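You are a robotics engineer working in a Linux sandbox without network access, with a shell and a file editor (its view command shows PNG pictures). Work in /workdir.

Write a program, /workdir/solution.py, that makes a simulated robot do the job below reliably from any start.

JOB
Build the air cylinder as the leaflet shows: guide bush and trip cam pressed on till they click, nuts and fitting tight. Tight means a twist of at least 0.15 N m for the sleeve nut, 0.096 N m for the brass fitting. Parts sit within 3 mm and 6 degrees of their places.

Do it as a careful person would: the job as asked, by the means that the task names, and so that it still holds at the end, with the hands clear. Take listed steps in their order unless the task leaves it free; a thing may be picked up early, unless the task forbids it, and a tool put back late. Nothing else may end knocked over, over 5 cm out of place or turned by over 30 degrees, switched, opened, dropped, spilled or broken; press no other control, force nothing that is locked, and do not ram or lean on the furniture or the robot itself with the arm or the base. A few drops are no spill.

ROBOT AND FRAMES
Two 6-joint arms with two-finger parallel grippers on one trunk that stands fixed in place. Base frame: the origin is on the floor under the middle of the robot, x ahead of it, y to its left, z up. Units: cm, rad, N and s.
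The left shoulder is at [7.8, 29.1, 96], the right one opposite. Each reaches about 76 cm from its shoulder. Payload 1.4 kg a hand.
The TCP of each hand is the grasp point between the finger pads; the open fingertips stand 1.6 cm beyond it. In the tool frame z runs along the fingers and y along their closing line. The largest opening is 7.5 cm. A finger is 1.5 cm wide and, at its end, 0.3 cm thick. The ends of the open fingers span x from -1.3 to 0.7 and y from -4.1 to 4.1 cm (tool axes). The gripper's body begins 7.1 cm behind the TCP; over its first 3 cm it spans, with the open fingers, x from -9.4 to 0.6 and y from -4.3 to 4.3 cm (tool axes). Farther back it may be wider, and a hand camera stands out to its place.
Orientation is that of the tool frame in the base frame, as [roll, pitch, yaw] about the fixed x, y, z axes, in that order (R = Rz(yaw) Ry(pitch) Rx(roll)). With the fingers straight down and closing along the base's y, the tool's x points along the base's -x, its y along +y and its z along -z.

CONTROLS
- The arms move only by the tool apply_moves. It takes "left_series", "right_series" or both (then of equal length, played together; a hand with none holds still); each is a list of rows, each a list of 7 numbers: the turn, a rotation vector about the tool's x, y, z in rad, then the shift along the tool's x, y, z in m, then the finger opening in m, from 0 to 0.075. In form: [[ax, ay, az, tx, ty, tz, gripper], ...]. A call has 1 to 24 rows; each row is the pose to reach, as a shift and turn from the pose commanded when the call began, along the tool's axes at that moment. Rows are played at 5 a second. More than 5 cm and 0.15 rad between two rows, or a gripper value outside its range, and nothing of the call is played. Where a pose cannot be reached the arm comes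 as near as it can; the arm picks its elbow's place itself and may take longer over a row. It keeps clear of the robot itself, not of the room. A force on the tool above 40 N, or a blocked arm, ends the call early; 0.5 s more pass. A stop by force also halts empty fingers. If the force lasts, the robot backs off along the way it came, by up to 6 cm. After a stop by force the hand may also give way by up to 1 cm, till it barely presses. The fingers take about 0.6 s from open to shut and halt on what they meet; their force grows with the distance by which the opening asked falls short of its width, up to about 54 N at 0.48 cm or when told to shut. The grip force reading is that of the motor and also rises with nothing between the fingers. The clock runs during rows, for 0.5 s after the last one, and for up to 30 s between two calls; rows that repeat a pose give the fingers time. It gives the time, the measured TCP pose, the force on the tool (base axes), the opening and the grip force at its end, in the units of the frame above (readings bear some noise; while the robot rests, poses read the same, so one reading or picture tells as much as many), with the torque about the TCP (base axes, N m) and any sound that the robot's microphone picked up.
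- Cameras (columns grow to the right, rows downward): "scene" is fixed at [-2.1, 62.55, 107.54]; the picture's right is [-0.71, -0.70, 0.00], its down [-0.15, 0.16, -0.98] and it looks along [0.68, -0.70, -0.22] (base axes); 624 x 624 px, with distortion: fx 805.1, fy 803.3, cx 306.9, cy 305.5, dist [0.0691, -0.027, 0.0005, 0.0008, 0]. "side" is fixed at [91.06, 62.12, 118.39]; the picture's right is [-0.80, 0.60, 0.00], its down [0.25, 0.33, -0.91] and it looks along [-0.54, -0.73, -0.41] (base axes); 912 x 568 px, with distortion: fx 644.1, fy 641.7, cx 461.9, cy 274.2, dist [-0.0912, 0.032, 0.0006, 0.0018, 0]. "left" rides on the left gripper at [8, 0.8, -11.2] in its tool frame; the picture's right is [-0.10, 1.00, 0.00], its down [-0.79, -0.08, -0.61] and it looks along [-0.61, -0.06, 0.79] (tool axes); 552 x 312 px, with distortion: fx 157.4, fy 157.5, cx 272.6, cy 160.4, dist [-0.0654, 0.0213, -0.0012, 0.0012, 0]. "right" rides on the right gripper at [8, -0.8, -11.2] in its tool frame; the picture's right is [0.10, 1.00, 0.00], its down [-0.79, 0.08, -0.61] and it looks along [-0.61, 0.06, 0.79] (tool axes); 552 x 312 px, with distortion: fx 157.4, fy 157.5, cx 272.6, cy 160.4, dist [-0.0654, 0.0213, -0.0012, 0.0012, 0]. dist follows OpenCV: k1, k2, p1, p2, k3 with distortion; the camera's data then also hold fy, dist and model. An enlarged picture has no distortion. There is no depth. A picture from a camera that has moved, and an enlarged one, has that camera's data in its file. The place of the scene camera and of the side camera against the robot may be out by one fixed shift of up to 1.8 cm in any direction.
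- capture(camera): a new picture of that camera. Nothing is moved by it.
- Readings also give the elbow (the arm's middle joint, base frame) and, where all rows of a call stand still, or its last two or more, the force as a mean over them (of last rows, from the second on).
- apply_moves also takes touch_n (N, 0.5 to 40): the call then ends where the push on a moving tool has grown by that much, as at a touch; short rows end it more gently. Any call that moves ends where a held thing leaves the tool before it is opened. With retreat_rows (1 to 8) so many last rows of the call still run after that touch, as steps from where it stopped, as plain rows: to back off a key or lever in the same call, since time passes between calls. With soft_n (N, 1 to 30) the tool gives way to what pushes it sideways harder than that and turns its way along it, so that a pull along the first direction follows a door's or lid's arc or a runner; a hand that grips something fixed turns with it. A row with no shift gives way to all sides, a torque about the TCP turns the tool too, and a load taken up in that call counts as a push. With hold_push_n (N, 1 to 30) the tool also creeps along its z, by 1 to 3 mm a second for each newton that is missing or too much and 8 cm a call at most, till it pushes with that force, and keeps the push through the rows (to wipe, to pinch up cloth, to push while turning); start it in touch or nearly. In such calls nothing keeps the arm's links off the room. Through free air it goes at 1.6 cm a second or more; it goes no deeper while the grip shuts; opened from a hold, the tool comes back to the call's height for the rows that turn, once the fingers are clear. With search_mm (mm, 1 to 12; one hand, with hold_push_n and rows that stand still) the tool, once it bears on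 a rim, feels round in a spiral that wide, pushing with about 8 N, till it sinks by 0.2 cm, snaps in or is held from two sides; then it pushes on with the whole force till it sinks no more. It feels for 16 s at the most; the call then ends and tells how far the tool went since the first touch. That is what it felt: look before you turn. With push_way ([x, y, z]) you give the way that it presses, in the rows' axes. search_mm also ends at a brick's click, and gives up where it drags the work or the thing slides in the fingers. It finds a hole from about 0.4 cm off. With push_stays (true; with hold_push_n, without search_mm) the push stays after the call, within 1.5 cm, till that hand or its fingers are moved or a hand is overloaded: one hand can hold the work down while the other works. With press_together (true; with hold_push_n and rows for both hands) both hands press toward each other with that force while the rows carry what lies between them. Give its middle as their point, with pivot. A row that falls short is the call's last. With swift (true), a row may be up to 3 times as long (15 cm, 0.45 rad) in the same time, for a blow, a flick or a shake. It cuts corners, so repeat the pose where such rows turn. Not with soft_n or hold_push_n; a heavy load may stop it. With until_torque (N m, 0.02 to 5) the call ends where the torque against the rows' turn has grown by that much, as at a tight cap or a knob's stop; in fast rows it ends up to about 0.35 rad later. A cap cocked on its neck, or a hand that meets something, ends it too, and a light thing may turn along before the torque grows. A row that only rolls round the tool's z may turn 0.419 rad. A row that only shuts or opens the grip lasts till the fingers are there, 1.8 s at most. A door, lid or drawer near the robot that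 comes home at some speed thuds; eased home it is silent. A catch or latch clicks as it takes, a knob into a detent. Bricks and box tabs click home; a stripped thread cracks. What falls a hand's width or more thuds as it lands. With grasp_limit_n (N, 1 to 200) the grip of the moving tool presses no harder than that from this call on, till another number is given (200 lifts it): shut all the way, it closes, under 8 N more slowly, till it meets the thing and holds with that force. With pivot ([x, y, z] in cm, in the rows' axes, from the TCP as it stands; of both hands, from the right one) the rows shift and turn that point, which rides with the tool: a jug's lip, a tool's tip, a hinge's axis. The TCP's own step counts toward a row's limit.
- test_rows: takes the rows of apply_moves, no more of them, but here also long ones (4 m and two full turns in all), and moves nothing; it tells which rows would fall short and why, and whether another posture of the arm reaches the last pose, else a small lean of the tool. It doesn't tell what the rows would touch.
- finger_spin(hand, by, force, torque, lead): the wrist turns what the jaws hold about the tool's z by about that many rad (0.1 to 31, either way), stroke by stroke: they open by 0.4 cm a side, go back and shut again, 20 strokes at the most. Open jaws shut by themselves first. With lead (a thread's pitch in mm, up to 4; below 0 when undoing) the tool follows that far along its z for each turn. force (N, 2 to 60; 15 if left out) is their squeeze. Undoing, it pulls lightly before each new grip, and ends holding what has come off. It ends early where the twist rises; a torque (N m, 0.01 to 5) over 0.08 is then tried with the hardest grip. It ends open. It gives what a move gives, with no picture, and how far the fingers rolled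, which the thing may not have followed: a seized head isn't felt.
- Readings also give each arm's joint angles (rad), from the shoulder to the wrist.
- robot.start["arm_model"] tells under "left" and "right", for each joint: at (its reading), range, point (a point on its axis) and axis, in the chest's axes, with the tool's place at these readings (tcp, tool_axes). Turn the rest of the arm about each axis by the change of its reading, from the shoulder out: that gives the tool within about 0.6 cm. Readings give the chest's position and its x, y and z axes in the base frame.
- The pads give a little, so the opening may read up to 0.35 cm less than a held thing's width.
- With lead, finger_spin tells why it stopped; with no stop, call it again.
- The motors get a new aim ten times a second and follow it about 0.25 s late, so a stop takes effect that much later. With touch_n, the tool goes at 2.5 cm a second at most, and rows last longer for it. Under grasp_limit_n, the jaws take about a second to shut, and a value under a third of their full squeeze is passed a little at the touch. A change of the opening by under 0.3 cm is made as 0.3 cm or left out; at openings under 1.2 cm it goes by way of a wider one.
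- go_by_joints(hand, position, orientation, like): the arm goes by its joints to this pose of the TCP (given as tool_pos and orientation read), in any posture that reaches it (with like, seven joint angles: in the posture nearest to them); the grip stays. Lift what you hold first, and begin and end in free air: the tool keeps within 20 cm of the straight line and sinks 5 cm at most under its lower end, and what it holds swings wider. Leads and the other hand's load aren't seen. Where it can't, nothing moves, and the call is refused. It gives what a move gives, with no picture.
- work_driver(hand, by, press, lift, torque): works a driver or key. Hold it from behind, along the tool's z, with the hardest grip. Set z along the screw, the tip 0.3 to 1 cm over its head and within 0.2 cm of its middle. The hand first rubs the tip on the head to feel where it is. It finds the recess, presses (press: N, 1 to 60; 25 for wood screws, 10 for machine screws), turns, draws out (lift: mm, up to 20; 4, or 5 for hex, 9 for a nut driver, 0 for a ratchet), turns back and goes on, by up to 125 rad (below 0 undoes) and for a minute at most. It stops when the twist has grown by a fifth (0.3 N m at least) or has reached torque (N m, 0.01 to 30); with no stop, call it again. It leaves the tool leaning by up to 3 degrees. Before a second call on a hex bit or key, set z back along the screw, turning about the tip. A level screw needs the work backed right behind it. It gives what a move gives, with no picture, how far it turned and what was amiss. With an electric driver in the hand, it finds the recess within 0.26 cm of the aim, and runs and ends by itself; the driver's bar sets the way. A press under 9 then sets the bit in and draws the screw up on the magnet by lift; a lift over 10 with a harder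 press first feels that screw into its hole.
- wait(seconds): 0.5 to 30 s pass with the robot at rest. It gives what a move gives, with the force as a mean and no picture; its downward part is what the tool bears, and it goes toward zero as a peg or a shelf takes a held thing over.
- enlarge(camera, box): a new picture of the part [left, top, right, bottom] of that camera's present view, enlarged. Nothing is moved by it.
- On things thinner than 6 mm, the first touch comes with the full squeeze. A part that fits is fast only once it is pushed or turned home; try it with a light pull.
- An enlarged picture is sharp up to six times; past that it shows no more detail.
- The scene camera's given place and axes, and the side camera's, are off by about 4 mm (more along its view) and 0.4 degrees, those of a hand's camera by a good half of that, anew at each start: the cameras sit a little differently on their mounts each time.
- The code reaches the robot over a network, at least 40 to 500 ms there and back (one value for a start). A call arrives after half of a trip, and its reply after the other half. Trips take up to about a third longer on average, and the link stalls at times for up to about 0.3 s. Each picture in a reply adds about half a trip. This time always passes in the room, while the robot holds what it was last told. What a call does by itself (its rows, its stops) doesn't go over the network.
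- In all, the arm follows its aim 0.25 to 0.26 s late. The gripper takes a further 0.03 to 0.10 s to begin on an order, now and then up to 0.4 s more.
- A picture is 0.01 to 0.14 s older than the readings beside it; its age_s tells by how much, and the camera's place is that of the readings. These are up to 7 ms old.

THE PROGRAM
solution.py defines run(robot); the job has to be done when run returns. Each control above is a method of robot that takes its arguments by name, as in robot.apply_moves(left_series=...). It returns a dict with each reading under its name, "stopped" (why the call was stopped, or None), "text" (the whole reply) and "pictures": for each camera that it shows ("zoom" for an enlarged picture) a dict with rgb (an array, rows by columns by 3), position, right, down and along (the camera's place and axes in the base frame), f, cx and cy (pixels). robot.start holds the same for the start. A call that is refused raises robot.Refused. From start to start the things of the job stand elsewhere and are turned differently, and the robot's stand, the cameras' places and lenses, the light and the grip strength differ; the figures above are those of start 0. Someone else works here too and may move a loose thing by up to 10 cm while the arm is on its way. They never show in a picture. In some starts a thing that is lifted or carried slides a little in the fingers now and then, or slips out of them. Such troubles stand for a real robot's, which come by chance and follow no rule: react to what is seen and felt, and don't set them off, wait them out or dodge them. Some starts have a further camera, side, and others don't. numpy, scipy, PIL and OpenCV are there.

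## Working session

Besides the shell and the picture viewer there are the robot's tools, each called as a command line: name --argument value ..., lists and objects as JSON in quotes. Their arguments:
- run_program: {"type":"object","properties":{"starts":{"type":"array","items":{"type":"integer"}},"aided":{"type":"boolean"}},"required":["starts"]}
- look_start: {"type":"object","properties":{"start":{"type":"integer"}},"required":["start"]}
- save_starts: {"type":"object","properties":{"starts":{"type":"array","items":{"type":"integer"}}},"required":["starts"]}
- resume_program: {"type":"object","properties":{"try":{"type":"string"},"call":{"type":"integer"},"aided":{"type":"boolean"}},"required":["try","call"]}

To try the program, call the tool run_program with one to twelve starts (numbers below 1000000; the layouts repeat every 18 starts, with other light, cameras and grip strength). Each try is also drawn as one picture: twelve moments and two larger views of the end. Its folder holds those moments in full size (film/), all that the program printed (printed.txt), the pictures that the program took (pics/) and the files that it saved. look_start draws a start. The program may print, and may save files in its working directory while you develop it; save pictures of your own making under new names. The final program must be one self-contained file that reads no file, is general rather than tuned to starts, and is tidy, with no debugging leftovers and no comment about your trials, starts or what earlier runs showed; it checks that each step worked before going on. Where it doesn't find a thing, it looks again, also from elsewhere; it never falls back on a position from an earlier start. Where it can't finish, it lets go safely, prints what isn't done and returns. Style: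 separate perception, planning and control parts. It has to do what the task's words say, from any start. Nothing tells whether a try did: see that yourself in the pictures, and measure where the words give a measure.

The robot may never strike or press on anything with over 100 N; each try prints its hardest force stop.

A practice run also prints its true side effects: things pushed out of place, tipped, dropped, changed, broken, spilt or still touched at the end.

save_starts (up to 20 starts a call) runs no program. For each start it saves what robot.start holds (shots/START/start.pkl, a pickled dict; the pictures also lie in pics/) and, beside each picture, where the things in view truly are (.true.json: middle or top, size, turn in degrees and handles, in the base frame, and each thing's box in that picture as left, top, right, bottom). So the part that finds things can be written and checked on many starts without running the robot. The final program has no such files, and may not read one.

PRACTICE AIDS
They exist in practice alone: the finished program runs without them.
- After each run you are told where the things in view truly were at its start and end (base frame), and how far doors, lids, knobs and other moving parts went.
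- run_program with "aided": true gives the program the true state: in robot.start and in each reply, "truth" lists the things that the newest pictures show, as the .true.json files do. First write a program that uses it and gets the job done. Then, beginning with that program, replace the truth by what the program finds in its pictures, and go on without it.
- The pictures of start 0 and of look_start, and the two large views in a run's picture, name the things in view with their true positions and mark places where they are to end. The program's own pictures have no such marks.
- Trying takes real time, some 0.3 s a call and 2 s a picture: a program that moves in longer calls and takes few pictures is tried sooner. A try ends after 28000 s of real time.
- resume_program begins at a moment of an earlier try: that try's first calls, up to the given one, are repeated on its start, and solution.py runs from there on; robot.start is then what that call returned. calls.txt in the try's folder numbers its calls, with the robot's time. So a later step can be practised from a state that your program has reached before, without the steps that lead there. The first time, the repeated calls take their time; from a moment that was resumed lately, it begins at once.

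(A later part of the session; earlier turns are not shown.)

```bash
cd /workdir && cat src/27_hand.py src/28_job.py src/60_grasps.py src/62_turning.py
```

```text
# The hand in its tool frame. A finger's section is (z, back x, front x, inner y, outer y), with y
# counted outward from the pad.
FINGER_SECTIONS = [(1.6, -0.6, 0.49, 0.0, 0.29), (0.0, -2.03, 0.5, 0.01, 0.57), (-1.12, -3.04, 0.5, 0.09, 0.77),
                   (-2.3, -4.09, 0.5, 0.15, 1.26), (-3.7, -5.9, 0.55, 0.22, 2.0), (-4.9, -9.3, 0.6, 0.28, 2.65),
                   (-6.7, -9.3, 0.6, 0.3, 2.7)]
FINGERTIP, FULL_OPENING = 1.6, 7.5


def finger_shape(side):
    """A finger, with the edges that make its outline for the hand's own camera."""
    finger = Shape()
    levels = [[(back, side * inner, z), (front, side * outer, z), (front, side * inner, z), (back, side * outer, z)]
              for z, back, front, inner, outer in FINGER_SECTIONS]
    for low, high in zip(levels, levels[1:]):
        finger.add_hull(low + high)
    finger.lines = [(low[i], high[i]) for low, high in zip(levels[:3], levels[1:]) for i in (0, 1)]
    finger.lines += [(levels[0][2], levels[0][0]), (levels[0][2], levels[0][1])]
    return finger


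def palm_shape():
    palm = Shape().add_box((-9.4, 0.6), (-4.3, 4.3), (-8.4, -6.2), edges=False)
    palm.add_box((-9.3, -7.0), (-1.5, 1.5), (-10.8, -8.4), edges=False)
    return palm.add_round([(2.9, -19.2), (2.9, -8.4)], (-4.4, 0), edges=False, sides=10)


def camera_arm_shape(offset):
    """The hand's camera on its stalk, offset along the closing line."""
    stalk = Shape().add_box((-1.5, 7.5), sorted((-0.5 * offset, 1.7 * offset)), (-12.9, -11.7), edges=False)
    return stalk.add_hull([(x, offset + y, z) for y in (-1.3, 1.3)
                           for x, z in ((8.1, -13.8), (10.3, -12.2), (9.1, -10.4), (7.0, -11.9))])


FINGERS, PALM = {side: finger_shape(side) for side in (-1, 1)}, palm_shape()


def finger_bodies(pose, opening):
    return [(finger, pose @ frame((0, side * opening / 2, 0))) for side, finger in FINGERS.items()]


class Place:
    """Where a part belongs in the cylinder.

    foot is the height of its lower end there, and mouth that at which it meets what guides it. It may
    be let go up to drop above its place. fastening is None, "click" or the twist (N m) to screw it to.
    """

    def __init__(self, kind, at, foot, mouth, drop=0.0, fastening=None):
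        self.kind, self.pose, self.depth = kind, kind.standing(*at, foot), mouth - foot
        self.drop, self.fastening = drop, fastening


AXIS = (0.0, 0.0)
CAP_TOP, PISTON_TOP = 13.2, 16.6
PLACES = [Place(RING, AXIS, RECESS_FLOOR, BLOCK_TOP, drop=3.6),
          Place(BARREL, AXIS, RECESS_FLOOR, BLOCK_TOP, drop=2.9),
          Place(PISTON, AXIS, 4.2, 11.6),
          Place(SPRING, AXIS, 5.6, PISTON_TOP, drop=3.6),
          Place(CAP, AXIS, 11.2, PISTON_TOP, drop=0.3),
          Place(BUSH, AXIS, 13.4, PISTON_TOP, fastening="click"),
          *[Place(WASHER, at, CAP_TOP, TIE_ROD_TOP, drop=0.6) for at in TIE_RODS],
          *[Place(NUT, at, CAP_TOP + 0.4, TIE_ROD_TOP, fastening=0.15) for at in TIE_RODS],
          Place(CAM, AXIS, 15.5, PISTON_TOP, fastening="click"),
          Place(FITTING, PORT, PORT_TOP - 0.7, PORT_TOP, fastening=0.096)]


# =============================================================================================
# Planning: grips, and the way of a part from where it lies to its place
# =============================================================================================

PAD = Hull(np.array([(x, y, z) for z, back, front, _, _ in FINGER_SECTIONS[:2] for x in (back, front) for y in (-9, 9)]))
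PAD_POINTS = ((-0.05, 0, 1.15), (-0.35, 0, 0.7))
OUTERMOST = np.vstack([hull.corners for shape in (PALM, camera_arm_shape(0.8), camera_arm_shape(-0.8))
                       for hull in shape.hulls])
OUTERMOST = Hull(OUTERMOST).corners


@functools.cache
def grips_of(kind):
    """Poses of the tool in a part's frame, up to a spin about its axis, and how poorly each holds it."""
    low, high = kind.band
    line, needed = np.outer(np.linspace(low, high, 60), Z_AXIS), min(high - low, 1.2)
    levels = [level for index, level in enumerate(np.arange(high + 0.25, low - 0.3, -0.25))
              if min(high - level, level - low) < 0.8 or index % 5 == 0]
    part, poses, costs = Obstacles([(kind.shape, np.eye(4))]), [], []
    for lean, level, pad in itertools.product(kind.leans, levels, PAD_POINTS):
        axes = tool_axes(0, lean)
        pose = frame(Z_AXIS * level - axes @ pad, axes)
        contact = (PAD.distance(transform(inverse(pose), line)) < -0.08).mean() * (high - low)
        if contact > min(0.5, 0.7 * needed) and part.clearance(placed(pose, [ArmBody.PALM_CLOUD]), 0.6) > 0.5:
            poses.append(pose)
            costs.append(1.5 * max(0, 1 - contact / needed) + 0.15 * (pad[2] > 1))
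    return np.array(poses), np.array(costs)


def levelled(kind, pose):
    """The same pose of a round part, spun so that its y axis is level."""
    if not kind.round:
        return pose
    axis = pose[:3, 2]
    tilt, azimuth = np.arccos(np.clip(axis[2], -1, 1)), np.arctan2(axis[1], axis[0])
    return frame(pose[:3, 3], rotation(Z_AXIS * azimuth) @ rotation(Y_AXIS * tilt))


class Hold:
    """How an arm holds a part at a station: the part's pose, the tool's, the opening with which the
    hand comes and goes, and how far it rises straight up from there."""

    def __init__(self, station, arm, tool, opening, rise, cost):
        self.station, self.arm, self.tool, self.opening, self.rise, self.cost = station, arm, tool, opening, rise, cost

    @property
    def top(self):
        return shifted(self.tool, Z_AXIS * self.rise)


class Station:
    """A pose in which a part is taken up or let go, with the holds that the arms have on it there."""

    FLOOR_GAP, LEAST_GAP, FREE_GAP = 0.17, 0.12, 1.5

    def __init__(self, kind, pose, arms, room, grips, least_rise=2.5, cost=0.0):
        self.kind, self.pose, self.arms, self.room, self.least_rise = kind, pose, arms, room, least_rise
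        self.part = Obstacles([(kind.shape, pose)])
        spins = np.array([frame(axes=rotation(Z_AXIS * spin)) for spin in kind.spins])
        self.tools, self.holds = pose @ spins[None] @ grips[:, None], {}
        self.guesses = np.full((len(arms), *self.tools.shape[:2]), np.inf)
        half = kind.width / 2 + 0.5
        tips = [(x, side * (half + outer), z) for z, back, front, _, outer in FINGER_SECTIONS[:2] + FINGER_SECTIONS[-2:-1]
                for x in (back, front) for side in (-1, 1)]
        free = self.tools[..., 2, 2] < 0.3
        for points, gap in ((np.array(tips), self.FLOOR_GAP), (OUTERMOST, 0.7)):
            points = self.tools[free][:, None, :3, 3] + points @ self.tools[free][:, :3, :3].transpose(0, 2, 1)
            free[free] = (points[..., 2] - floor_under(points)).min(1) > gap
        for guesses, arm in zip(self.guesses, arms):
            leeway = [arm.kinematics.leeway(arm.kinematics.rough_angles(frame(Z_AXIS * rise) @ self.tools[free]))
                      for rise in (0, least_rise + 0.5)]
            guesses[free] = cost + leeway_cost(np.minimum(*leeway) - 0.02) + 0.3 * (1 + self.tools[free][:, 2, 2])
        self.costs = self.guesses.min(2)

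    def hold(self, arm_index, grip):
        """The best hold of one arm with one grip, or None. costs is exact for it from then on."""
        if (arm_index, grip) not in self.holds:
            guesses, best = self.guesses[arm_index, grip], None
            for spin in np.argsort(guesses):
                if guesses[spin] >= (best.cost - 0.1 if best else np.inf):
                    break
                hold = self.examine(self.arms[arm_index], self.tools[grip, spin], guesses[spin])
                best = hold if hold and (not best or hold.cost < best.cost) else best
            self.holds[arm_index, grip], self.costs[arm_index, grip] = best, best.cost if best else np.inf
        return self.holds[arm_index, grip]

    def examine(self, arm, tool, cost):
        gap = self.room.clearance(arm.body.hand_clouds(tool, self.kind.width), 0.7, self.LEAST_GAP)
        for play, penalty in ((0.7, 0), (0.35, 0.4)) if gap > self.LEAST_GAP else ():
            opening = min(self.kind.width + 2 * play, FULL_OPENING)
            way = self.way_up(arm, tool, opening)
            if way:
                rise, least, last = way
                return Hold(self, arm, tool, opening, rise,
                            cost + penalty + 2.5 * (0.7 - min(gap, least)) + 1.5 * max(0, self.FREE_GAP - last))
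        return None

    def way_up(self, arm, tool, opening):
        """How far the hand rises till it is free, the least gap on the way and the gap at its end; or None."""
        least, way = 0.7, None
        for rise in sorted({0, 1.2, 2.5, *(self.least_rise + np.array([0, 1.5, 3, 5, 7.5, 10, 13]))}):
            pose = shifted(tool, Z_AXIS * rise)
            angles = arm.kinematics.rough_angles(pose)
            if arm.kinematics.leeway(angles) < 0.06:
                break
            clouds = arm.body.clouds(angles, opening, pose=pose)
            gap, past_part = (body.clearance(clouds, self.FREE_GAP + 0.1, self.LEAST_GAP) for body in (self.room, self.part))
            if min(gap, past_part) < self.LEAST_GAP:
                break
            least = min(least, gap)
            if rise >= self.least_rise:
                load = placed(shifted(self.pose, Z_AXIS * rise), self.kind.clouds)
                last = min(gap, past_part + 0.4, self.room.clearance(load, self.FREE_GAP))
                way = (rise, least, last) if not way or last > way[2] + 0.1 else way
                if last >= self.FREE_GAP:
                    break
        return way


def transfer(source, target, grip_costs):
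    """The cheapest pair of holds with one arm and one grip at two stations, and its cost."""
    best = np.inf, None
    while True:
        totals = source.costs + target.costs + grip_costs
        choice = np.unravel_index(totals.argmin(), totals.shape)
        if totals[choice] >= best[0] - 0.15:
            return best
        holds = [target.hold(*choice)]
        holds = holds[0] and [source.hold(*choice), *holds]
        if holds and all(holds) and holds[0].cost + holds[1].cost + grip_costs[choice[1]] < best[0]:
            best = holds[0].cost + holds[1].cost + grip_costs[choice[1]], holds


class Carriage:
    """Plans how a part gets to its place, if need be by setting it down and taking it anew."""

    REGRIP_COST = 3.0

    def __init__(self, place, arms, bodies):
        self.place, self.kind, self.arms, self.room = place, place.kind, arms, Obstacles(bodies)

    def goals(self, arms, grips):
        drops = [drop for drop in (0, 0.3, 0.6, 0.9, 1.5, 2.2, 2.9, 3.6) if drop <= self.place.drop]
        return [Station(self.kind, shifted(self.place.pose, Z_AXIS * drop), arms, self.room, grips,
                        max(2.5, self.place.depth + 1.5 - drop), 0.8 * drop) for drop in drops]

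    def free_spots(self, count):
        """Places on the mat, well apart, with the most room round them."""
        xs, ys = np.meshgrid(np.arange(MAT_X[0] + 4, MAT_X[1] - 3, 1.5), np.arange(MAT_Y[0] + 4, MAT_Y[1] - 3, 1.5))
        spots, chosen = np.c_[xs.ravel(), ys.ravel(), np.zeros(xs.size)], []
        room = np.array([self.room.clearance([(cloud([spot + Z_AXIS * z for z in (0.6, 4, 8)]), 0)], 7.0) for spot in spots])
        while len(chosen) < count and room.max() > min(self.kind.radius, 4.0) + 1.2:
            chosen.append(spots[room.argmax()])
            room[np.linalg.norm(spots - chosen[-1], axis=1) < 9] = 0
        return chosen

    def rests(self, arms, grips):
        stations = []
        for spot, rest in itertools.product(self.free_spots(6), self.kind.rests):
            lying = 0 < rest < np.pi
            for azimuth in self.kind.SPINS[::2] if lying else [0] if self.kind.round else self.kind.SPINS[:6:2]:
                pose = frame(spot, rotation(Z_AXIS * azimuth) @ rotation(Y_AXIS * rest))
                pose = shifted(pose, -Z_AXIS * height_over_floor(self.kind, pose))
                corners = transform(pose, self.kind.corners)
                footing = np.linalg.norm(corners[corners[:, 2] < 0.05] - spot, axis=1).max()
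                if not floor_under(corners).any() and self.room.clearance(placed(pose, self.kind.clouds), 1.1) > 1:
                    stations.append(Station(self.kind, pose, arms, self.room, grips,
                                            cost=0.1 if lying else max(0.0, 0.3 * self.kind.height / footing - 0.7)))
        if self.kind is RING:
            stations.append(Station(RING, RING.standing(0, PORT[1] + 0.2, PORT_TOP), arms, self.room, grips))
        return stations

    def first_move(self, pose):
        """The holds with which to take the part from a pose and to set it down, and the cost of its whole way."""
        grips, grip_costs = grips_of(self.kind)
        flips = [np.eye(4), frame(axes=rotation(X_AXIS * np.pi))][:1 + self.kind.reversible]
        starts = [Station(self.kind, levelled(self.kind, pose @ flip), self.arms, self.room, grips) for flip in flips]
        goals = self.goals(self.arms, grips)
        cost, holds = self.search(starts, [], goals, grip_costs)
        if cost > self.REGRIP_COST + 1.5:
            cost, holds = self.search(starts, self.rests(self.arms, grips), goals, grip_costs)
        return cost, holds

    def search(self, starts, rests, goals, grip_costs):
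        """Shortest way through the stations; a step is examined only once it lies on the best way."""
        stations, steps = starts + rests + goals, {}
        first_goal, lengths = len(starts + rests), np.full((len(stations),) * 2, np.inf)
        while True:
            costs = np.array([station.costs for station in stations])
            for a in {0, len(starts) - 1} if steps else range(first_goal):
                lengths[a, len(starts):] = (costs[a] + costs[len(starts):] + grip_costs).min((1, 2)) + self.REGRIP_COST
            lengths[:first_goal, first_goal:] = (costs[:first_goal, None] + costs[first_goal:] + grip_costs).min((2, 3)) + self.REGRIP_COST
            for (a, b), (cost, _) in steps.items():
                lengths[a, b] = cost + self.REGRIP_COST
            totals, before, _ = dijkstra(lengths, indices=range(len(starts)), return_predecessors=True, min_only=True)
            way = [first_goal + int(totals[first_goal:].argmin())]
            if totals[way[0]] > 4 * self.REGRIP_COST + 15:
                return np.inf, None
            while before[way[0]] >= 0:
                way.insert(0, before[way[0]])
            unknown = [step for step in zip(way, way[1:]) if step not in steps]
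            if not unknown:
                self.log = [steps[step][1] for step in zip(way, way[1:])]
                return totals[way[-1]] - self.REGRIP_COST, steps[way[0], way[1]][1]
            a, b = unknown[0] if unknown[0][0] < len(starts) else unknown[-1]
            steps[a, b] = transfer(stations[a], stations[b], grip_costs)


def runs_of(flags):
    """The runs of true flags round a circle, as arrays of indices, the longest first."""
    order = (np.arange(len(flags)) + np.argmin(flags)) % len(flags)
    runs = [np.array(list(run)) for flag, run in itertools.groupby(order, key=lambda index: flags[index]) if flag]
    return sorted(runs, key=len, reverse=True)


class Stroke:
    """A way to screw a part on: the hold to come and go by, and how far (rad) the tool may turn from
    there about the part's axis, back and on."""

    PLAY, GAP = 0.45, 0.2

    def __init__(self, hold, back, on):
        self.hold, self.back, self.on = hold, back, on


def is_free(arm, tool, opening, room, gap):
    angles = arm.kinematics.rough_angles(tool)
    return (arm.kinematics.leeway(angles) > 0.06
            and room.clearance(arm.body.clouds(angles, opening, pose=tool), gap + 0.1, gap) > gap)


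def best_stroke(place, arms, bodies):
    """The longest stroke with a firm grip on a part that is being screwed to its place, or None."""
    kind, room = place.kind, Obstacles(bodies)
    grips, grip_costs = grips_of(kind)
    firm = grip_costs < 0.45
    grips, grip_costs = grips[firm], grip_costs[firm]
    station = Station(kind, place.pose, arms, room, grips, least_rise=place.depth - 0.5)
    entry = Station(kind, shifted(place.pose, Z_AXIS * place.depth), arms, room, grips[:1])
    opening, step = kind.width + 2 * Stroke.PLAY, kind.spins[1]
    reached = np.isfinite(station.guesses)
    hopes = reached.sum(2) - 8 * grip_costs
    best, best_worth = None, -np.inf
    for choice in zip(*np.unravel_index(np.argsort(-hopes, axis=None), hopes.shape)):
        if hopes[choice] <= best_worth + 0.5 or not reached[choice].any():
            break
        arm, tools = arms[choice[0]], station.tools[choice[1]]
        free = [flag and is_free(arm, tool, opening, room, Stroke.GAP) for flag, tool in zip(reached[choice], tools)]
        for run in runs_of(free)[:1]:
            worth = len(run) - 8 * grip_costs[choice[1]]
            for index in np.argsort(np.abs(np.arange(len(run)) - len(run) / 2)) if worth > best_worth and len(run) > 1 else ():
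                hold = entry.examine(arm, shifted(tools[run[index]], Z_AXIS * place.depth), 0)
                if hold:
                    best, best_worth = Stroke(hold, (len(run) - 1 - index) * step, index * step), worth
                    break
    return best
```

```bash
cd /workdir && cat src/70_arm.py src/75_eyes.py src/80_survey.py
```

```text
# =============================================================================================
# Control: the arms
# =============================================================================================

class Setback(Exception):
    """A step did not go as planned."""


class Arm:
    """Moves one arm, and knows from its readings where it is."""

    ROWS_PER_CALL = 22

    def __init__(self, rig, side, kit_origin):
        start = rig.robot.start
        self.rig, self.side = rig, side
        self.chain = Chain(start["arm_model"][side], np.array(start["chest position"], float))
        self.kinematics = Kinematics(self.chain, kit_origin)
        self.command, self.asked_opening, self.trim = self.read_pose, FULL_OPENING, np.zeros(6)
        self.mount = inverse(self.read_pose) @ camera_pose(start["pictures"][side])
        self.body = ArmBody(self.kinematics, np.copysign(0.8, self.chain.base[1]))
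        self.held, self.held_pose = None, np.eye(4)

    def reading(self, name):
        return self.rig.readings[f"{self.side}_{name}"]

    @property
    def read_pose(self):
        return frame(self.reading("tool_pos"), Rotation.from_euler("xyz", self.reading("orientation")).as_matrix())

    @property
    def angles(self):
        return self.chain.angles(self.read_pose)

    @property
    def pose(self):
        return self.kinematics.pose(self.angles)

    @property
    def opening(self):
        return self.reading("grip_width")

    @property
    def load(self):
        return placed(self.held_pose, self.held.kind.clouds) if self.held else []

    def bodies(self):
        return self.body.hand_bodies(self.pose, self.opening) + self.body.limb_bodies(self.angles)

    def play(self, commands, openings=None, **options):
        """Plays commanded poses of the base frame. Tells whether all were played."""
        openings = [self.asked_opening] * len(commands) if openings is None else openings
        for first in range(0, len(commands), self.ROWS_PER_CALL):
            batch = list(zip(commands, openings))[first:first + self.ROWS_PER_CALL]
            steps = [(inverse(self.command) @ command, opening) for command, opening in batch]
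            rows = [[*rotation_vector(step[:3, :3]), *step[:3, 3] / 100, opening / 100] for step, opening in steps]
            reply = self.rig.call("apply_moves", **{f"{self.side}_series": np.array(rows).tolist()}, **options)
            self.command, self.asked_opening = batch[-1]
            fell_short = bool(reply["stopped"]) or any("out of reach" in key for key in reply)
            if fell_short or "hold_push_n" in options:
                self.command, self.trim = self.read_pose, np.zeros(6)
            if fell_short:
                return False
        return True

    def command_for(self, pose):
        angles = self.kinematics.angles(pose)
        if self.chain.leeway(angles) < -0.05:
            raise Setback(f"the {self.side} arm cannot reach there")
        return self.chain.pose(angles + self.trim)

    def sweep(self, corners, **options):
        """Goes through the corners of a way in joint space, easing in and out of each leg."""
        commands = []
        for a, b in zip(corners, corners[1:]):
            poses = [self.chain.pose(angles) for angles in np.linspace(a, b, 9)]
            steps = np.array([difference(p, q) for p, q in zip(poses, poses[1:])])
            rows = 8 * max(np.linalg.norm(steps[:, :3], axis=1).max() / 4.0,
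                           np.linalg.norm(steps[:, 3:], axis=1).max() / 0.135, np.abs(b - a).max() / 8 / 0.2)
            speeds = np.minimum(1, 0.45 * np.minimum(np.arange(1, rows + 3), np.arange(1, rows + 3)[::-1]))
            shares = np.cumsum(speeds) / speeds.sum() if rows > 0.4 else [1.0]
            commands += [self.chain.pose(a + (b - a) * share) for share in shares]
        return self.play(commands, **options)

    def travel(self, goal_angles, obstacles):
        """Takes the arm through free air to a posture."""
        load, width = self.load, self.opening
        corners = PathFinder(lambda angles: obstacles.clearance(self.body.clouds(angles, width, load), 5.0, -1.0),
                             self.chain.low + 0.06, self.chain.high - 0.06, self.angles, goal_angles).path()
        if corners is None:
            raise Setback(f"no free way for the {self.side} arm")
        self.trim = np.zeros(6)
        if not self.sweep([self.chain.angles(self.command), *corners[1:]]):
            raise Setback(f"the {self.side} arm was stopped on its way")
        lag = difference(self.read_pose, self.command)
        note("travel", self.side, len(corners), "q", self.angles, "lag", lag)
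        if norm(lag[:3]) > 0.3 or norm(lag[3:]) > 0.015:
            self.command = self.read_pose

    def line_to(self, goal, step):
        return line_of_poses(self.command, self.command_for(goal), step, 0.1)

    def glide(self, goal, step=1.0, **options):
        """Takes the tool in a straight line to a pose of the kit frame."""
        return self.play(self.line_to(goal, step), **options)

    def settle(self, goal, tolerance, point=(0, 0, 0)):
        """Trims the command till a point of the tool frame is within tolerance (along x, y and z) of
        where it is with the tool at the goal. Each try comes from above, so that the joints' friction
        acts as it will on the way down."""
        trace = []
        for gain in (0.8, 0.6, 0.6, 0.5, 0.5):
            miss = transform(goal, point) - transform(self.pose, point)
            trace.append((miss * 10).round(1).tolist())
            if norm(miss / tolerance) < 1:
                break
            self.trim += self.kinematics.angles(shifted(goal, gain * miss)) - self.kinematics.angles(goal)
            if not self.play([self.command_for(shifted(goal, Z_AXIS * rise)) for rise in (0.5, 0.5, 0.25, 0)]):
                break
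        note("settle", self.side, trace)

    def set_opening(self, opening, **options):
        if abs(opening - self.asked_opening) > 0.05:
            self.play([self.command], [min(opening, FULL_OPENING)], **options)


class Rig:
    """The robot with its two arms, and its latest readings."""

    def __init__(self, robot, kit_origin):
        self.robot, self.readings = robot, dict(robot.start)
        self.arms = [Arm(self, side, kit_origin) for side in ("left", "right")]

    def call(self, control, **arguments):
        reply = getattr(self.robot, control)(**arguments)
        self.readings.update(reply)
        trace_call(self, control, arguments, reply)
        return reply

    def other(self, arm):
        return self.arms[1 - self.arms.index(arm)]


# =============================================================================================
# Control: taking pictures
# =============================================================================================

def box_around(view, points):
    """The smallest sharp enlargement of a view that holds the points."""
    pixels = view.project(points)
    low, high = pixels.min(0), pixels.max(0)
    half = view.size * np.clip(((high - low) / view.size).max(), 1 / 6, 1) / 2
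    middle = np.clip((low + high) / 2, half, view.size - half)
    return np.r_[middle - half, middle + half]


def tiles(view, points, zoom, most):
    """A few enlargements that together hold most of the points that a view shows."""
    pixels = view.project(points[~hidden_by(view.blockers, points, view.eye)])
    pixels, half = pixels[view.shows(pixels)], view.size / zoom / 2
    middles, boxes = np.clip(pixels, half, view.size - half), []
    while len(boxes) < most and len(pixels) > 0.04 * len(points):
        holds = (np.abs(pixels - middles[:, None]) < 0.94 * half).all(2)
        best = int(np.argmax(holds.sum(1)))
        boxes.append(np.r_[middles[best] - half, middles[best] + half])
        pixels = pixels[~holds[best]]
    return boxes


class Eyes:
    """Takes pictures and gives them as views posed in the kit frame."""

    GOOD_SHARE = 0.42

    def __init__(self, rig, scene):
        self.rig, self.scene, self.fixed = rig, scene, {}

    def capture(self, camera):
        return self.rig.call("capture", camera=camera)["pictures"][camera]

    def enlarged_picture(self, camera, box):
        return self.rig.call("enlarge", camera=camera, box=[int(round(edge)) for edge in box])["pictures"]["zoom"]

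    def enlarge(self, view, box):
        return View(view.camera, self.enlarged_picture(view.camera, box), view.pose, view.blockers)

    def robot_bodies(self):
        return [body for arm in self.rig.arms for body in arm.bodies()]

    def calibrate_mount(self, arm):
        """Finds how the hand's camera sits against the fingers."""
        layout, pictures, openings = View(arm.side, self.rig.robot.start["pictures"][arm.side], arm.mount), [], []
        for opening in (FULL_OPENING, 5.0, 2.0):
            arm.set_opening(opening)
            half = arm.opening / 2 + 1.2
            box = box_around(layout, [(0, side * half, z) for side in (-1, 1) for z in (-2, 2.6)])
            pictures.append(self.enlarged_picture(arm.side, box))
            openings.append(arm.opening)
        arm.mount = fit_mount(pictures, openings, arm.mount).pose

    def find_pose(self, views, information, doubt, **bodies):
        """Fits the camera of views; where it may be far off, from several first guesses."""
        guess = views[0].pose
        if doubt > 1.6:
            fits = []
            for shift in ((0, 0, 0), (2, 0, 0), (-2, 0, 0), (0, 2, 0), (0, -2, 0)):
                views[0].pose = shifted(guess, shift)
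                aimed = aim_at_mat(views[0], 0.12) if bodies.get("carried") else views[0].pose
                fits.append(fit_camera(views[:1], aimed, information, narrowing(2.0, 0.15), **bodies))
                if sum(fit.share > max(0.55, fits[-1].share - 0.02) for fit in fits) > 1:
                    break
            guess, doubt = max(fits, key=lambda fit: fit.share).pose, 0.4
        return fit_camera(views, guess, information, narrowing(doubt, 0.07), **bodies)

    def from_hand(self, arm, choose_boxes):
        """Views of a hand's camera: the whole picture first, then the enlargements that
        choose_boxes(view) asks for. The arm's kinematics learn from them."""
        picture = self.capture(arm.side)
        angles, camera = arm.angles, arm.pose @ arm.mount
        own = finger_bodies(np.eye(4), arm.opening) + [(PALM, np.eye(4))]
        load = [(arm.held.kind.shape, arm.held_pose)] if arm.held else []
        others = self.rig.other(arm).bodies()
        wide = View(arm.side, picture, camera, others + [(shape, arm.pose @ place) for shape, place in own])
        views = [wide] + [self.enlarge(wide, box) for box in choose_boxes(wide)]

        lever = np.eye(6)
        lever[:3, 3:] = -cross_matrix(camera[:3, 3] - arm.pose[:3, 3])
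        covariance = lever @ arm.kinematics.uncertainty(angles) @ lever.T
        doubt = 2.5 * Fit(camera, covariance, 0, 0).spread_at(camera[:3, 3] * [1, 1, 0] + 10 * camera[:3, 2] * [1, 1, 0])
        wide.blockers = others
        fit = self.find_pose(views, np.linalg.inv(covariance), doubt, **self.scene.landmarks_and_occluders(),
                             carried=[(shape, inverse(arm.mount) @ place) for shape, place in own + load])
        note("hand", arm.side, "doubt %.2f share %.2f found %d" % (doubt, fit.share, fit.found), difference(fit.pose, camera))
        if fit.share > self.GOOD_SHARE and fit.found > 40:
            back = np.linalg.inv(lever)
            arm.kinematics.learn(angles, fit.pose @ inverse(arm.mount), back @ fit.covariance @ back.T)
        tool = arm.kinematics.pose(angles)
        for view in views:
            view.pose, view.blockers = tool @ arm.mount, others + [(shape, tool @ place) for shape, place in own]
        return views

    def calibrate_fixed(self, camera, kit_origin, area):
        """Finds the pose of a fixed camera and gives its views of the area; none where it fails."""
        picture = self.capture(camera)
        wide = View(camera, picture, shifted(camera_pose(picture), -kit_origin), self.robot_bodies())
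        views = [wide] + [self.enlarge(wide, box) for box in tiles(wide, area, 2.2, 3)]
        fit = self.find_pose(views, stiffness(2.5, 0.01), 3.0)
        note("fixed", camera, "share %.2f found %d" % (fit.share, fit.found), difference(fit.pose, shifted(camera_pose(picture), -kit_origin)))
        if fit.share < self.GOOD_SHARE or fit.found < 150:
            return []
        for view in views:
            view.pose = fit.pose
        self.fixed[camera] = wide
        return views

    def from_fixed(self, points):
        """Enlarged views of points from those fixed cameras that see some of them."""
        views, blockers = [], self.robot_bodies()
        for wide in self.fixed.values():
            wide.blockers = blockers
            if (wide.shows(wide.project(points)) & ~hidden_by(blockers, points, wide.eye)).mean() > 0.15:
                views.append(self.enlarge(wide, box_around(wide, points)))
        return views

    def on_part(self, arm, kind, pose, slack=0.8):
        """Views of a part, from an arm's hand and from the fixed cameras."""
        points = transform(pose, kind.corners + slack * unit(kind.corners))
        views = self.from_hand(arm, lambda wide: [box_around(wide, points)] if wide.shows(wide.project(points)).any() else [])
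        return views + self.from_fixed(points)


# =============================================================================================
# Control: looking over the table
# =============================================================================================

def grid(xs, ys, z=0.0):
    return np.array([(x, y, z) for x in xs for y in ys], float)


class Surveyor:
    """Moves the hands' cameras over the table and keeps the scene up to date."""

    AREA = grid(np.arange(-24, 22, 2), np.arange(-34, 35, 2))
    LOW, HIGH = (-25.5, -33, -0.55), (32, 38, 13)
    OUTLOOKS = [((-12, 16, 0), (0.35, -0.1, -1)), ((0, 16, 0), (0.1, -0.6, -1)), ((6, 14, 0), (0.7, 0.1, -1))]
    SEARCH_ORDER = (RING, SPRING, CAP, CAM, FITTING, BUSH, NUT, BARREL, PISTON, WASHER)

    def __init__(self, rig, eyes, scene, kit_origin):
        self.rig, self.eyes, self.scene, self.kit_origin = rig, eyes, scene, kit_origin
        pictures = rig.robot.start["pictures"]
        self.cameras = [camera for camera in pictures if camera not in ("left", "right")]
        places = [np.array(pictures[camera]["position"]) - kit_origin for camera in self.cameras]
        watched = np.vstack([self.AREA[::3], grid(range(-6, 7, 2), range(-6, 7, 2), 15)])
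        self.parking = {arm: parking_angles(arm.body, places, watched) for arm in rig.arms}
        self.unknown = [(Shape().add_box((-25, 30), (-50, 60), (-1, 15)).add_box((18, 40), (-25, 25), (-1, 28)), np.eye(4)),
                        (Shape().add_box((-8, 17.5), (-45, 45), (78, 88)).add_box((-5, 5), (-5, 5), (80, 160)),
                         frame(-kit_origin))]

    def obstacles(self, arm):
        return Obstacles([*self.unknown, (MAT, np.eye(4)), (TABLE, np.eye(4)), *self.scene.bodies(),
                          *self.rig.other(arm).bodies()])

    def go(self, arm, angles):
        """Takes an arm to a posture, with the other one parked."""
        self.park(self.rig.other(arm))
        arm.travel(angles, self.obstacles(arm))

    def park(self, arm):
        if np.abs(arm.angles - self.parking[arm]).max() > 0.15:
            arm.travel(self.parking[arm], self.obstacles(arm))

    def look_from(self, arm, target, distance, direction):
        """Takes a hand's camera to where it sees a point along about a direction. Tells whether it could."""
        self.park(self.rig.other(arm))
        angles = viewpoint(arm.body, arm.mount, np.array(target, float), distance,
                           lambda ways: 1.5 * np.linalg.norm(ways - unit(direction), axis=1), self.obstacles(arm), [])
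        if angles is not None:
            self.go(arm, angles)
        return angles is not None

    def first_survey(self):
        views = []
        for arm in self.rig.arms:
            mirror = np.array([1, np.sign(arm.chain.base[1]), 1])
            for index, (target, direction) in enumerate(self.OUTLOOKS):
                if self.look_from(arm, target * mirror, 38, direction * mirror):
                    if index == 0:
                        self.eyes.calibrate_mount(arm)
                        arm.set_opening(FULL_OPENING)
                    views += self.eyes.from_hand(arm, lambda wide: tiles(wide, self.AREA, 3, 4))
            self.park(arm)
        for camera in self.cameras:
            views += self.eyes.calibrate_fixed(camera, self.kit_origin, self.AREA)
        self.scene.room += find_room(views, self.kit_origin)
        self.unknown = []
        finder = PartFinder(views, self.LOW, self.HIGH, self.scene.room)
        for part in self.scene.loose(WASHER):
            finder.take(WASHER, part.pose)
        for kind in self.SEARCH_ORDER[:-1]:
            parts = self.scene.loose(kind)
            for part, pose in zip(parts, finder.find(kind, len(parts))):
                part.pose = pose
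            note("find", kind.name, finder.log)
```

```bash
cd /workdir && cat src/85_handling.py src/90_job.py dev/note.py dev/e7.py dev/e9.py src/38_room.py src/39_scene.py src/35_fitting.py
```

```text
# =============================================================================================
# Control: taking parts up and setting them down
# =============================================================================================

def carried_along(kind, old, new, free_tilt=0.0):
    """The least rigid motion that takes a part from one pose to another; a tilt up to free_tilt is left."""
    turn = rotation_vector(swing(old[:3, 2], new[:3, 2]))
    matrix = rotation(turn * max(0.0, 1 - free_tilt / (norm(turn) + 1e-9))) if kind.round else new[:3, :3] @ old[:3, :3].T
    return shifted(turned(np.eye(4), matrix, old[:3, 3]), new[:3, 3] - old[:3, 3])


class Handler:
    """Takes parts up, and sets them down under the cameras' guidance."""

    SEEN = 0.6

    def __init__(self, rig, eyes, scene, surveyor):
        self.rig, self.eyes, self.scene, self.surveyor = rig, eyes, scene, surveyor

    def see_lying(self, arm, part, pose, shift=0.15, turn=0.06):
        """Looks for a part that should lie at a pose, and notes where it is. Tells whether it was seen."""
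        part.pose = pose
        views = self.eyes.on_part(arm, part.kind, pose)
        fit, merit = refit(part.kind, pose, views, self.scene.bodies(without=part), shift, turn)
        note("lying", part.kind.name, "merit %.2f n %d" % (merit, fit.expected), difference(fit.pose, pose), trace_truth(self, part.kind, fit.pose))
        part.pose = fit.pose
        return merit > self.SEEN

    def see_held(self, arm, shift=0.3, turn=0.1):
        """Finds how the part sits in the fingers."""
        kind = arm.held.kind
        views = self.eyes.on_part(arm, kind, arm.pose @ arm.held_pose)
        tool = arm.pose
        fit, merit = refit(kind, tool @ arm.held_pose, views, self.scene.bodies(), (shift, 0.1, shift),
                           (0.03, turn, 0.03), tool[:3, :3])
        note("held", kind.name, "merit %.2f n %d" % (merit, fit.expected), difference(inverse(tool) @ fit.pose, arm.held_pose),
             "spread %.3f" % fit.spread_at(fit.pose[:3, 3]), trace_truth(self, kind, fit.pose))
        if merit > self.SEEN:
            arm.held_pose = inverse(tool) @ fit.pose
        return merit > self.SEEN

    def take(self, part, hold):
        """Takes a part up with a hold."""
        arm, kind, planned = hold.arm, part.kind, part.pose
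        arm.set_opening(hold.opening)
        self.surveyor.go(arm, arm.kinematics.angles(hold.top))
        if not self.see_lying(arm, part, planned):
            raise Setback(f"the {kind.name} is not where it was seen")
        change = carried_along(kind, planned, part.pose)
        tool = change @ hold.tool
        if hold.rise > 3:
            arm.play(line_of_poses(arm.command, arm.command_for(shifted(tool, Z_AXIS * hold.rise)), 1, 0.1)
                     + line_of_poses(*(arm.command_for(shifted(tool, Z_AXIS * rise)) for rise in (hold.rise, 2)), 1.2, 0.1))
        arm.glide(shifted(tool, -Z_AXIS * 0.07), 0.5)
        arm.settle(tool, (0.12, 0.12, 0.09 if kind.height < 2 else 0.15))
        held_pose = inverse(arm.pose) @ change @ hold.station.pose
        held_pose[1, 3] = 0
        rows = [arm.command] * 2 + arm.line_to(shifted(tool, Z_AXIS * hold.rise), 0.9)
        arm.play(rows, [0] * len(rows), grasp_limit_n=kind.squeeze)
        note("grip", kind.name, "width %.2f of %.2f" % (arm.opening, kind.width), "force", arm.reading("gripper_force"))
        arm.held, arm.held_pose, part.pose = part, held_pose, None

    def bring(self, hold, place=None):
        """Takes the held part to a hold, and leaves it in the fingers there."""
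        arm, goal = hold.arm, hold.station.pose
        kind, tool = arm.held.kind, hold.tool
        self.surveyor.go(arm, arm.kinematics.angles(hold.top))
        entry = max(place.pose[2, 3] + place.depth - goal[2, 3] if place else 0, 0) + 0.3
        for look in range(2 if place and hold.rise - entry > 3 else 1):
            self.see_held(arm, *((0.1, 0.03) if look else ()))
            tool = carried_along(kind, tool @ arm.held_pose, goal, 0.04 / kind.height) @ tool
            foot, over = transform(arm.held_pose, -Z_AXIS * kind.height / 2), shifted(tool, Z_AXIS * entry)
            arm.play([arm.command_for(shifted(over, Z_AXIS * rise)) for rise in (0.5, 0.25, 0)] if look else arm.line_to(over, 0.7))
        arm.settle(over, (0.06, 0.06, 0.25) if place else (0.3, 0.3, 0.2), foot)
        done = arm.glide(tool, 0.5, touch_n=15) if entry > 0.4 else arm.glide(tool)
        note("lowered", done, "miss", difference(arm.pose, tool), "force", arm.reading("wrist_force"))
        if done and place and goal[2, 3] > place.pose[2, 3] + place.depth - 0.1:
            arm.settle(tool, (0.06, 0.06, 0.25), foot)
        return tool

    def let_go(self, hold):
        """Opens the fingers and rises."""
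        arm = hold.arm
        part, tool = arm.held, arm.pose
        part.pose, arm.held = tool @ arm.held_pose, None
        rows = [arm.command] * 2 + arm.line_to(shifted(tool, Z_AXIS * hold.rise), 0.9)
        arm.play(rows, [hold.opening] * len(rows))


# =============================================================================================
# The job
# =============================================================================================

class Job:
    """Builds the cylinder step by step."""

    def __init__(self, robot):
        pictures = robot.start["pictures"]
        kit_origin = find_kit([View(camera, picture, camera_pose(picture)) for camera, picture in pictures.items()])
        self.rig, self.scene = Rig(robot, kit_origin), Scene()
        self.eyes = Eyes(self.rig, self.scene)
        self.surveyor = Surveyor(self.rig, self.eyes, self.scene, kit_origin)
        self.handler = Handler(self.rig, self.eyes, self.scene, self.surveyor)

    def fit_in(self, place):
        handler = self.handler
        part = next(part for part in self.scene.loose(place.kind) if part.pose is not None)
        for _ in range(5):
            cost, holds = Carriage(place, self.rig.arms, self.scene.bodies(without=part)).first_move(part.pose)
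            note("PLAN", place.kind.name, "%.1f" % cost, *map(describe, holds or []))
            source, target = holds
            final = norm(target.station.pose[:2, 3] - place.pose[:2, 3]) < 0.01
            handler.take(part, source)
            handler.bring(target, place if final else None)
            if final and place.fastening:
                self.fasten(place, target)
            handler.let_go(target)
            seen = handler.see_lying(target.arm, part, place.pose if final else target.station.pose, 0.25, 0.1)
            if final:
                part.seated = True
                return

    def fasten(self, place, hold):
        arm = hold.arm
        height = lambda: (arm.pose @ arm.held_pose)[2, 3] - place.kind.height / 2
        if place.fastening == "click":
            for force in (10, 20, 30):
                arm.play([arm.command] * 8, hold_push_n=force, push_way=(-arm.pose[2, :3]).tolist(), grasp_limit_n=50)
                note("pressed", force, "foot %.2f" % height(), arm.reading("wrist_force"), self.rig.readings["text"][-300:].replace("\n", " | "))
            self.handler.see_held(arm)


import time as _time, pickle, os
_T0 = _time.time()
np.set_printoptions(precision=3, suppress=True, linewidth=220)
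_LOG = open("log.txt", "w")
_CALLS = open("trace.txt", "w")
_N = [0, 0, 0.0]
_NAMES = {'buffer ring': RING, 'cylinder barrel': BARREL, 'rodded piston': PISTON, 'return spring': SPRING, 'front cap': CAP,
          'guide bush': BUSH, 'nylon washer': WASHER, 'sleeve nut': NUT, 'trip cam': CAM, 'brass fitting': FITTING}
_TRUTH = {}
os.makedirs("fits", exist_ok=True)


def note(*words):
    print("%4.0f %4.0f #%d" % (_time.time() - _T0, _N[2], _N[0]), *words, file=_LOG, flush=True)


def trace_call(rig, control, arguments, reply):
    _N[0] += 1
    _N[2] = reply.get("time_s", _N[2])
    if reply.get("truth"):
        _TRUTH["now"] = reply["truth"]
    if "origin" not in _TRUTH and rig.robot.start.get("truth"):
        _TRUTH["origin"] = np.mean([t['centre'] for t in rig.robot.start["truth"] if 'washer' in t['name']], 0) + [12.5, 0, -1.1]
    if control in ("capture", "enlarge"):
        return
    known = ("stopped", "text", "time_s", "pictures", "truth", "chest")
    extra = {k: v for k, v in reply.items() if not k.startswith(("left_", "right_") + known) and 'joints allow' not in k}
    side = "left" if "left_series" in arguments or arguments.get("hand") == "left" else "right"
    rows = arguments.get(side + "_series", [])
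    print(_N[0], _N[2], control, side, len(rows), np.array(rows[-1:]).ravel() * [1, 1, 1, 100, 100, 100, 100] if rows else "",
          {k: v for k, v in arguments.items() if "series" not in k}, "pos", reply.get(side + "_tool_pos"), "F", reply.get(side + "_wrist_force"),
          "T", reply.get(side + "_torque"), "w", reply.get(side + "_grip_width"), reply.get(side + "_gripper_force"), reply["stopped"], extra, file=_CALLS, flush=True)
    if reply["stopped"] or extra:
        note("   reply:", reply["stopped"], extra)


def trace_truth(handler, kind, pose):
    if "origin" not in _TRUTH or "now" not in _TRUTH:
        return ""
    things = [t for t in _TRUTH["now"] if _NAMES.get(t["name"]) is kind]
    if not things:
        return "truth: none"
    t = min(things, key=lambda t: norm(t["centre"] - _TRUTH["origin"] - pose[:3, 3]))
    return "| at %s tilt %.1f | true %s tilt %s" % (pose[:3, 3].round(2), np.degrees(np.arccos(np.clip(pose[2, 2], -1, 1))), (t["centre"] - _TRUTH["origin"]).round(2), t.get("tilt"))


def trace_fit(kind, fit, views):
    tiles_ = []
    for V in views[:4]:
        X, out = fit.pose[:3, 3], 260
        u, k = V.project(X), out / (2 * max(8, (kind.radius + 1.0) * V.scale_at(X)))
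        im = cv2.warpAffine(V.rgb, np.array([[k, 0, out / 2 - k * u[0]], [0, k, out / 2 - k * u[1]]]), (out, out), flags=cv2.INTER_CUBIC)
        for q in (V.project(visible_edges(V, kind.shape, fit.pose, [], kind.radius / 12)[0]) - u) * k + out / 2:
            if abs(q).max() < 2e3:
                cv2.circle(im, (int(q[0] * 16), int(q[1] * 16)), 8, (255, 0, 255), -1, cv2.LINE_AA, 4)
        tiles_.append(im)
    if tiles_:
        im = np.hstack(tiles_)
        cv2.putText(im, "%d %.2f" % (_N[0], fit.share / kind.clarity), (3, 14), 0, 0.5, (255, 255, 0), 1)
        cv2.imwrite("fits/%04d.jpg" % _N[0], im[..., ::-1])


def describe(h):
    g = inverse(h.station.pose) @ h.tool
    lean = np.degrees(np.arctan2(g[:3, 2] @ cross(g[:3, 1], Z_AXIS), -g[2, 2]))
    return '[%s t%d l%d r%.0f c%.1f at %s]' % (h.arm.side[0], np.degrees(np.arccos(-h.tool[2, 2])), round(lean), h.rise, h.cost, h.station.pose[:3, 3].round(1))


def view_dict(v):
    return dict(camera=v.camera, rgb=v.rgb, pose=v.pose, f=v.focal[0], fy=v.focal[1], cx=v.centre[0] + .5, cy=v.centre[1] + .5,
                dist=v.distortion, blockers=[([h.corners for h in s.hulls], p) for s, p in v.blockers])


_SHARED = dict(enumerate([*_NAMES.values(), *[k.shape for k in _NAMES.values()], FIXTURE, SHIRTS, TRUNK, TRAY, LEAFLET, MAT, TABLE, PALM,
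                          *FINGERS.values(), *PLACES]))


def save_state(job, name):
    class P(pickle.Pickler):
        def persistent_id(self, obj):
            if obj is job.rig.robot:
                return "robot"
            if isinstance(obj, type) and globals().get(obj.__name__) is obj:
                return "class " + obj.__name__
            return next((str(i) for i, o in _SHARED.items() if o is obj), None)
    job.rig.readings.pop("pictures", None)
    with open("state_%s_%d.pkl" % (name, _N[0]), "wb") as f:
        P(f).dump((job, _TRUTH, _N))
    note("STATE", name)


def load_state(robot, path):
    class U(pickle.Unpickler):
        def persistent_load(self, key):
            return robot if key == "robot" else globals()[key[6:]] if key.startswith("class ") else _SHARED[int(key)]
    job, truth, n = U(open(path, "rb")).load()
    _TRUTH.update(truth)
    _N[:] = n
    return job
def run(robot):
    job = Job(robot)
    job.surveyor.first_survey()
    save_state(job, "0")
    for i, place in enumerate(PLACES[:5]):
        job.fit_in(place)
        save_state(job, str(i + 1))
def truth_of(kind, near):
    ts = [t for t in _TRUTH["now"] if _NAMES.get(t["name"]) is kind]
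    t = min(ts, key=lambda t: norm(t["centre"] - _TRUTH["origin"] - near))
    return "true %s yaw %s tilt %s" % ((t["centre"] - _TRUTH["origin"]).round(2), t.get("yaw"), t.get("tilt"))

def screw_test(job, place, strokes):
    H = job.handler
    part = next(p for p in job.scene.loose(place.kind))
    while True:
        cost, holds = Carriage(place, job.rig.arms, job.scene.bodies(without=part)).first_move(part.pose)
        note("PLAN", place.kind.name, "%.1f" % cost, *map(describe, holds or []))
        source, target = holds
        final = norm(target.station.pose[:2, 3] - place.pose[:2, 3]) < 0.01
        H.take(part, source)
        if final: break
        H.bring(target); H.let_go(target); H.see_lying(target.arm, part, target.station.pose, 0.25, 0.1)
    arm, kind = target.arm, place.kind
    job.surveyor.go(arm, arm.kinematics.angles(target.top))
    H.see_held(arm)
    tool = carried_along(kind, target.tool @ arm.held_pose, place.pose, 0.01) @ target.tool
    foot = transform(arm.held_pose, -Z_AXIS * kind.height / 2)
    over = shifted(tool, Z_AXIS * (place.depth + 0.3))
    arm.glide(over, 0.7); arm.settle(over, (0.06, 0.06, 0.25), foot)
    for k in range(1, 9):
        goal = shifted(over, -Z_AXIS * 0.2 * k)
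        arm.glide(goal)
        note("down: asked foot %.2f read foot %s" % (transform(goal, foot)[2], transform(arm.pose, foot)), arm.reading("wrist_force"), truth_of(kind, place.pose[:3, 3]))
        if arm.pose[2, 3] - goal[2, 3] > 0.35: break
    H.see_held(arm)
    arm.glide(shifted(arm.pose, -Z_AXIS * 0.05))
    H.let_go(target)
    H.see_lying(arm, part, part.pose, 0.2, 0.1)
    save_state(job, "on")
    S = best_stroke(place, job.rig.arms, job.scene.bodies(without=part))
    note("stroke", describe(S.hold), S.back, S.on)
    arm, opening = S.hold.arm, kind.width + 0.9
    arm.set_opening(S.hold.opening)
    job.surveyor.go(arm, arm.kinematics.angles(S.hold.top))
    H.see_lying(arm, part, part.pose, 0.1, 0.05)
    centre = place.pose[:3, 3]
    height = part.pose[2, 3] - centre[2]
    def at(angle): return turned(shifted(S.hold.tool, Z_AXIS * (height - place.depth)), rotation(Z_AXIS * angle), centre)
    def arc(a, b, step): return [arm.command_for(at(x)) for x in np.linspace(a, b, int(abs(b - a) / step) + 2)[1:]]
    arm.glide(at(0), 0.6); arm.settle(at(0), (0.1, 0.1, 0.15))
    arm.play(arc(0, S.back, 0.14), [opening] * 30)
    for k in range(strokes):
        rows = [arm.command] + arc(S.back, -S.on, 0.14)
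        arm.play(rows, [0] * len(rows), grasp_limit_n=10)
        note("turn", k, "miss", difference(arm.pose, at(-S.on)), "F", arm.reading("wrist_force"), "T", arm.reading("torque"), "w", arm.opening, truth_of(kind, centre))
        height = max(0, height - 0.1 * (S.back + S.on) / 6.28)
        rows = [arm.command] + arc(-S.on, S.back, 0.3)
        arm.play(rows, [opening] * len(rows), swift=True)
    H.see_lying(arm, part, shifted(place.pose, Z_AXIS * height), 0.3, 0.05)
    save_state(job, "turned")

def run(robot):
    job = load_state(robot, '/workdir/runs/014_start46/state_10_522.pkl')
    screw_test(job, PLACES[12], 30)


def fit_furniture(shape, guesses, views, occluders, information):
    """The pose of a large body, fitted to whole pictures from several first guesses."""
    def find_marks(pose, tolerance):
        return [marks for view in views for marks in body_marks(view, shape, pose, occluders, tolerance, pixel_spacing=12)]

    fits = sorted((align(guess, find_marks, (2.5, 1.5, 0.7), information) for guess in guesses), key=lambda fit: -fit.share)
    return max((align(fit.pose, find_marks, (1.5, 1.0, 0.6, 0.35, 0.2), information) for fit in fits[:4]),
               key=lambda fit: fit.share)


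def find_room(views, kit_origin):
    """The tray, the leaflet and the robot's trunk as bodies."""
    views = [view for view in views if view.distortion.any()]
    on_table, fixture = stiffness((3, 3, 0.05), (0.002, 0.002, 0.1)), [(FIXTURE, np.eye(4))]
    trunk = fit_furniture(TRUNK, [frame((x, 0, z) - kit_origin) for x in (-2, 0, 2) for z in (-1.5, 1.5)], views, [],
                          stiffness(2, 0.001))
    tray = fit_furniture(TRAY, [frame((3, MAT_Y[1] + gap, 0)) for gap in (2.5, 4.5, 6.5)], views, [], on_table)
    leaflet = fit_furniture(LEAFLET, [frame((MAT_X[1] + gap, y, 0), rotation(Z_AXIS * turn)) for gap in (3.5, 6, 8.5)
                                      for y in (-6, -3, 0, 3, 6) for turn in (-0.12, 0, 0.12)], views, fixture, on_table)
    note("room", *[(f.pose[:3, 3], round(f.share, 2), int(f.expected)) for f in (trunk, tray, leaflet)])
    return [(TRUNK, trunk.pose), (TRAY, tray.pose), (LEAFLET, leaflet.pose)]


class Part:
    """One part of the kit. Its pose is None while it is held or its whereabouts are unknown."""

    def __init__(self, kind, pose=None):
        self.kind, self.pose, self.seated, self.merit = kind, pose, False, 0.0


class Scene:
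    """What is known of the things round the robot."""

    def __init__(self):
        self.room = [(FIXTURE, np.eye(4)), (SHIRTS, np.eye(4))]
        pegs = iter(WASHER_PEGS)
        self.parts = [Part(WASHER, WASHER.standing(*next(pegs), 0.9)) if place.kind is WASHER else Part(place.kind)
                      for place in PLACES]

    def loose(self, kind):
        return [part for part in self.parts if part.kind is kind and not part.seated]

    def bodies(self, without=None):
        return self.room + [(part.kind.shape, part.pose) for part in self.parts
                            if part.pose is not None and part is not without]

    def landmarks_and_occluders(self):
        landmarks = [(part.kind.shape, part.pose) for part in self.parts
                     if part.seated and part.kind in (CAP, BARREL, PISTON)]
        known = [FIXTURE, *(shape for shape, _ in landmarks)]
        return dict(landmarks=landmarks, occluders=[body for body in self.bodies() if body[0] not in known])


# =============================================================================================
# Perception: the parts
# =============================================================================================

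def views_of(views, point, radius, occluders):
    """Of each group of views from one place the one that shows a ball best, the sharpest first.

    Their blockers are all the bodies that may hide some of the ball.
    """
    best = {}
    for view in views:
        scale, pixel = view.scale_at(point), view.project(point)
        margin = min(pixel.min(), (view.size - 1 - pixel).min()) / scale
        merit = scale * np.clip(0.5 + 0.5 * margin / radius, 0, 1) ** 2
        if margin > -0.3 * radius and merit > best.get(tuple(view.eye), (0, None))[0]:
            best[tuple(view.eye)] = merit, copy.copy(view)
    for _, view in best.values():
        view.blockers = [(shape, pose) for shape, pose in [*view.blockers, *occluders]
                         if shape.hulls_between(*transform(inverse(pose), [view.eye, point]), radius + 1)]
    return [view for _, view in sorted(best.values(), key=lambda entry: -entry[0])]


def fill_coils(view, point, radius):
    """Makes a view show the red coils within a ball as one solid, since only that has a steady outline."""
    red, green, blue = np.log(cv2.GaussianBlur(view.rgb.astype(np.float32), (0, 0), 0.7) + 6).transpose(2, 0, 1)
    coils = cv2.morphologyEx(np.uint8((red - green > 0.42) & (blue - green > -0.3) & (red > 3.6)), cv2.MORPH_OPEN,
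                             np.ones((2, 2), np.uint8) if view.scale_at(point) > 25 else np.ones((1, 1), np.uint8))
    pixels = np.argwhere(coils)[:, ::-1]
    pixels = pixels[np.linalg.norm(pixels - view.project(point), axis=1) < 1.15 * radius * view.scale_at(point)]
    solid = np.zeros_like(view.rgb)
    if len(pixels) > 5:
        cv2.fillConvexPoly(solid, cv2.convexHull(pixels.astype(np.int32)), (100, 100, 100), cv2.LINE_AA)
    view.tone = solid.astype(np.float32)


def views_for(kind, views, centre, occluders):
    """The views to fit a part of a kind to, when it is about at a place."""
    views = views_of(views, centre, kind.radius, occluders)
    for view in views if kind is SPRING else ():
        fill_coils(view, centre, kind.radius + 0.8)
    return views


def fit_part(shape, pose, views, tolerances, information, prior=None, pixel_spacing=4):
    """Fits a part's edges to the views. information is that of the prior pose, or else of pose."""
    def find_marks(candidate, tolerance):
        return [marks for view in views
                for marks in body_marks(view, shape, candidate, [], tolerance, pixel_spacing=pixel_spacing)]

    return align(pose, find_marks, tolerances, information, prior)


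def refit(kind, pose, views, occluders, shift, turn, axes=None):
    """Finds a part that should be at a pose, to within these spreads along and about the given axes.

    Gives the Fit and its merit, which is about 1 where the edges are as clear as usual.
    """
    def merit(fit):
        return fit.share / kind.clarity * min(1, fit.expected / 60)

    views, information = views_for(kind, views, pose[:3, 3], occluders), stiffness(shift, turn, axes)
    tolerances = narrowing(min(0.6, 1.5 * np.max(shift) + 0.5 * np.max(turn) * kind.radius), 0.05)
    best = fit_part(kind.shape, pose, views, tolerances, information)
    scatter, random = np.linalg.cholesky(np.linalg.inv(information)), np.random.default_rng(0)
    for _ in range(10):
        if merit(best) > 0.95:
            break
        start = moved(pose, 1.5 * scatter @ random.normal(size=6))
        best = max(best, fit_part(kind.shape, start, views, tolerances, information, pose), key=merit)
    trace_fit(kind, best, views)
    return best, merit(best)
```

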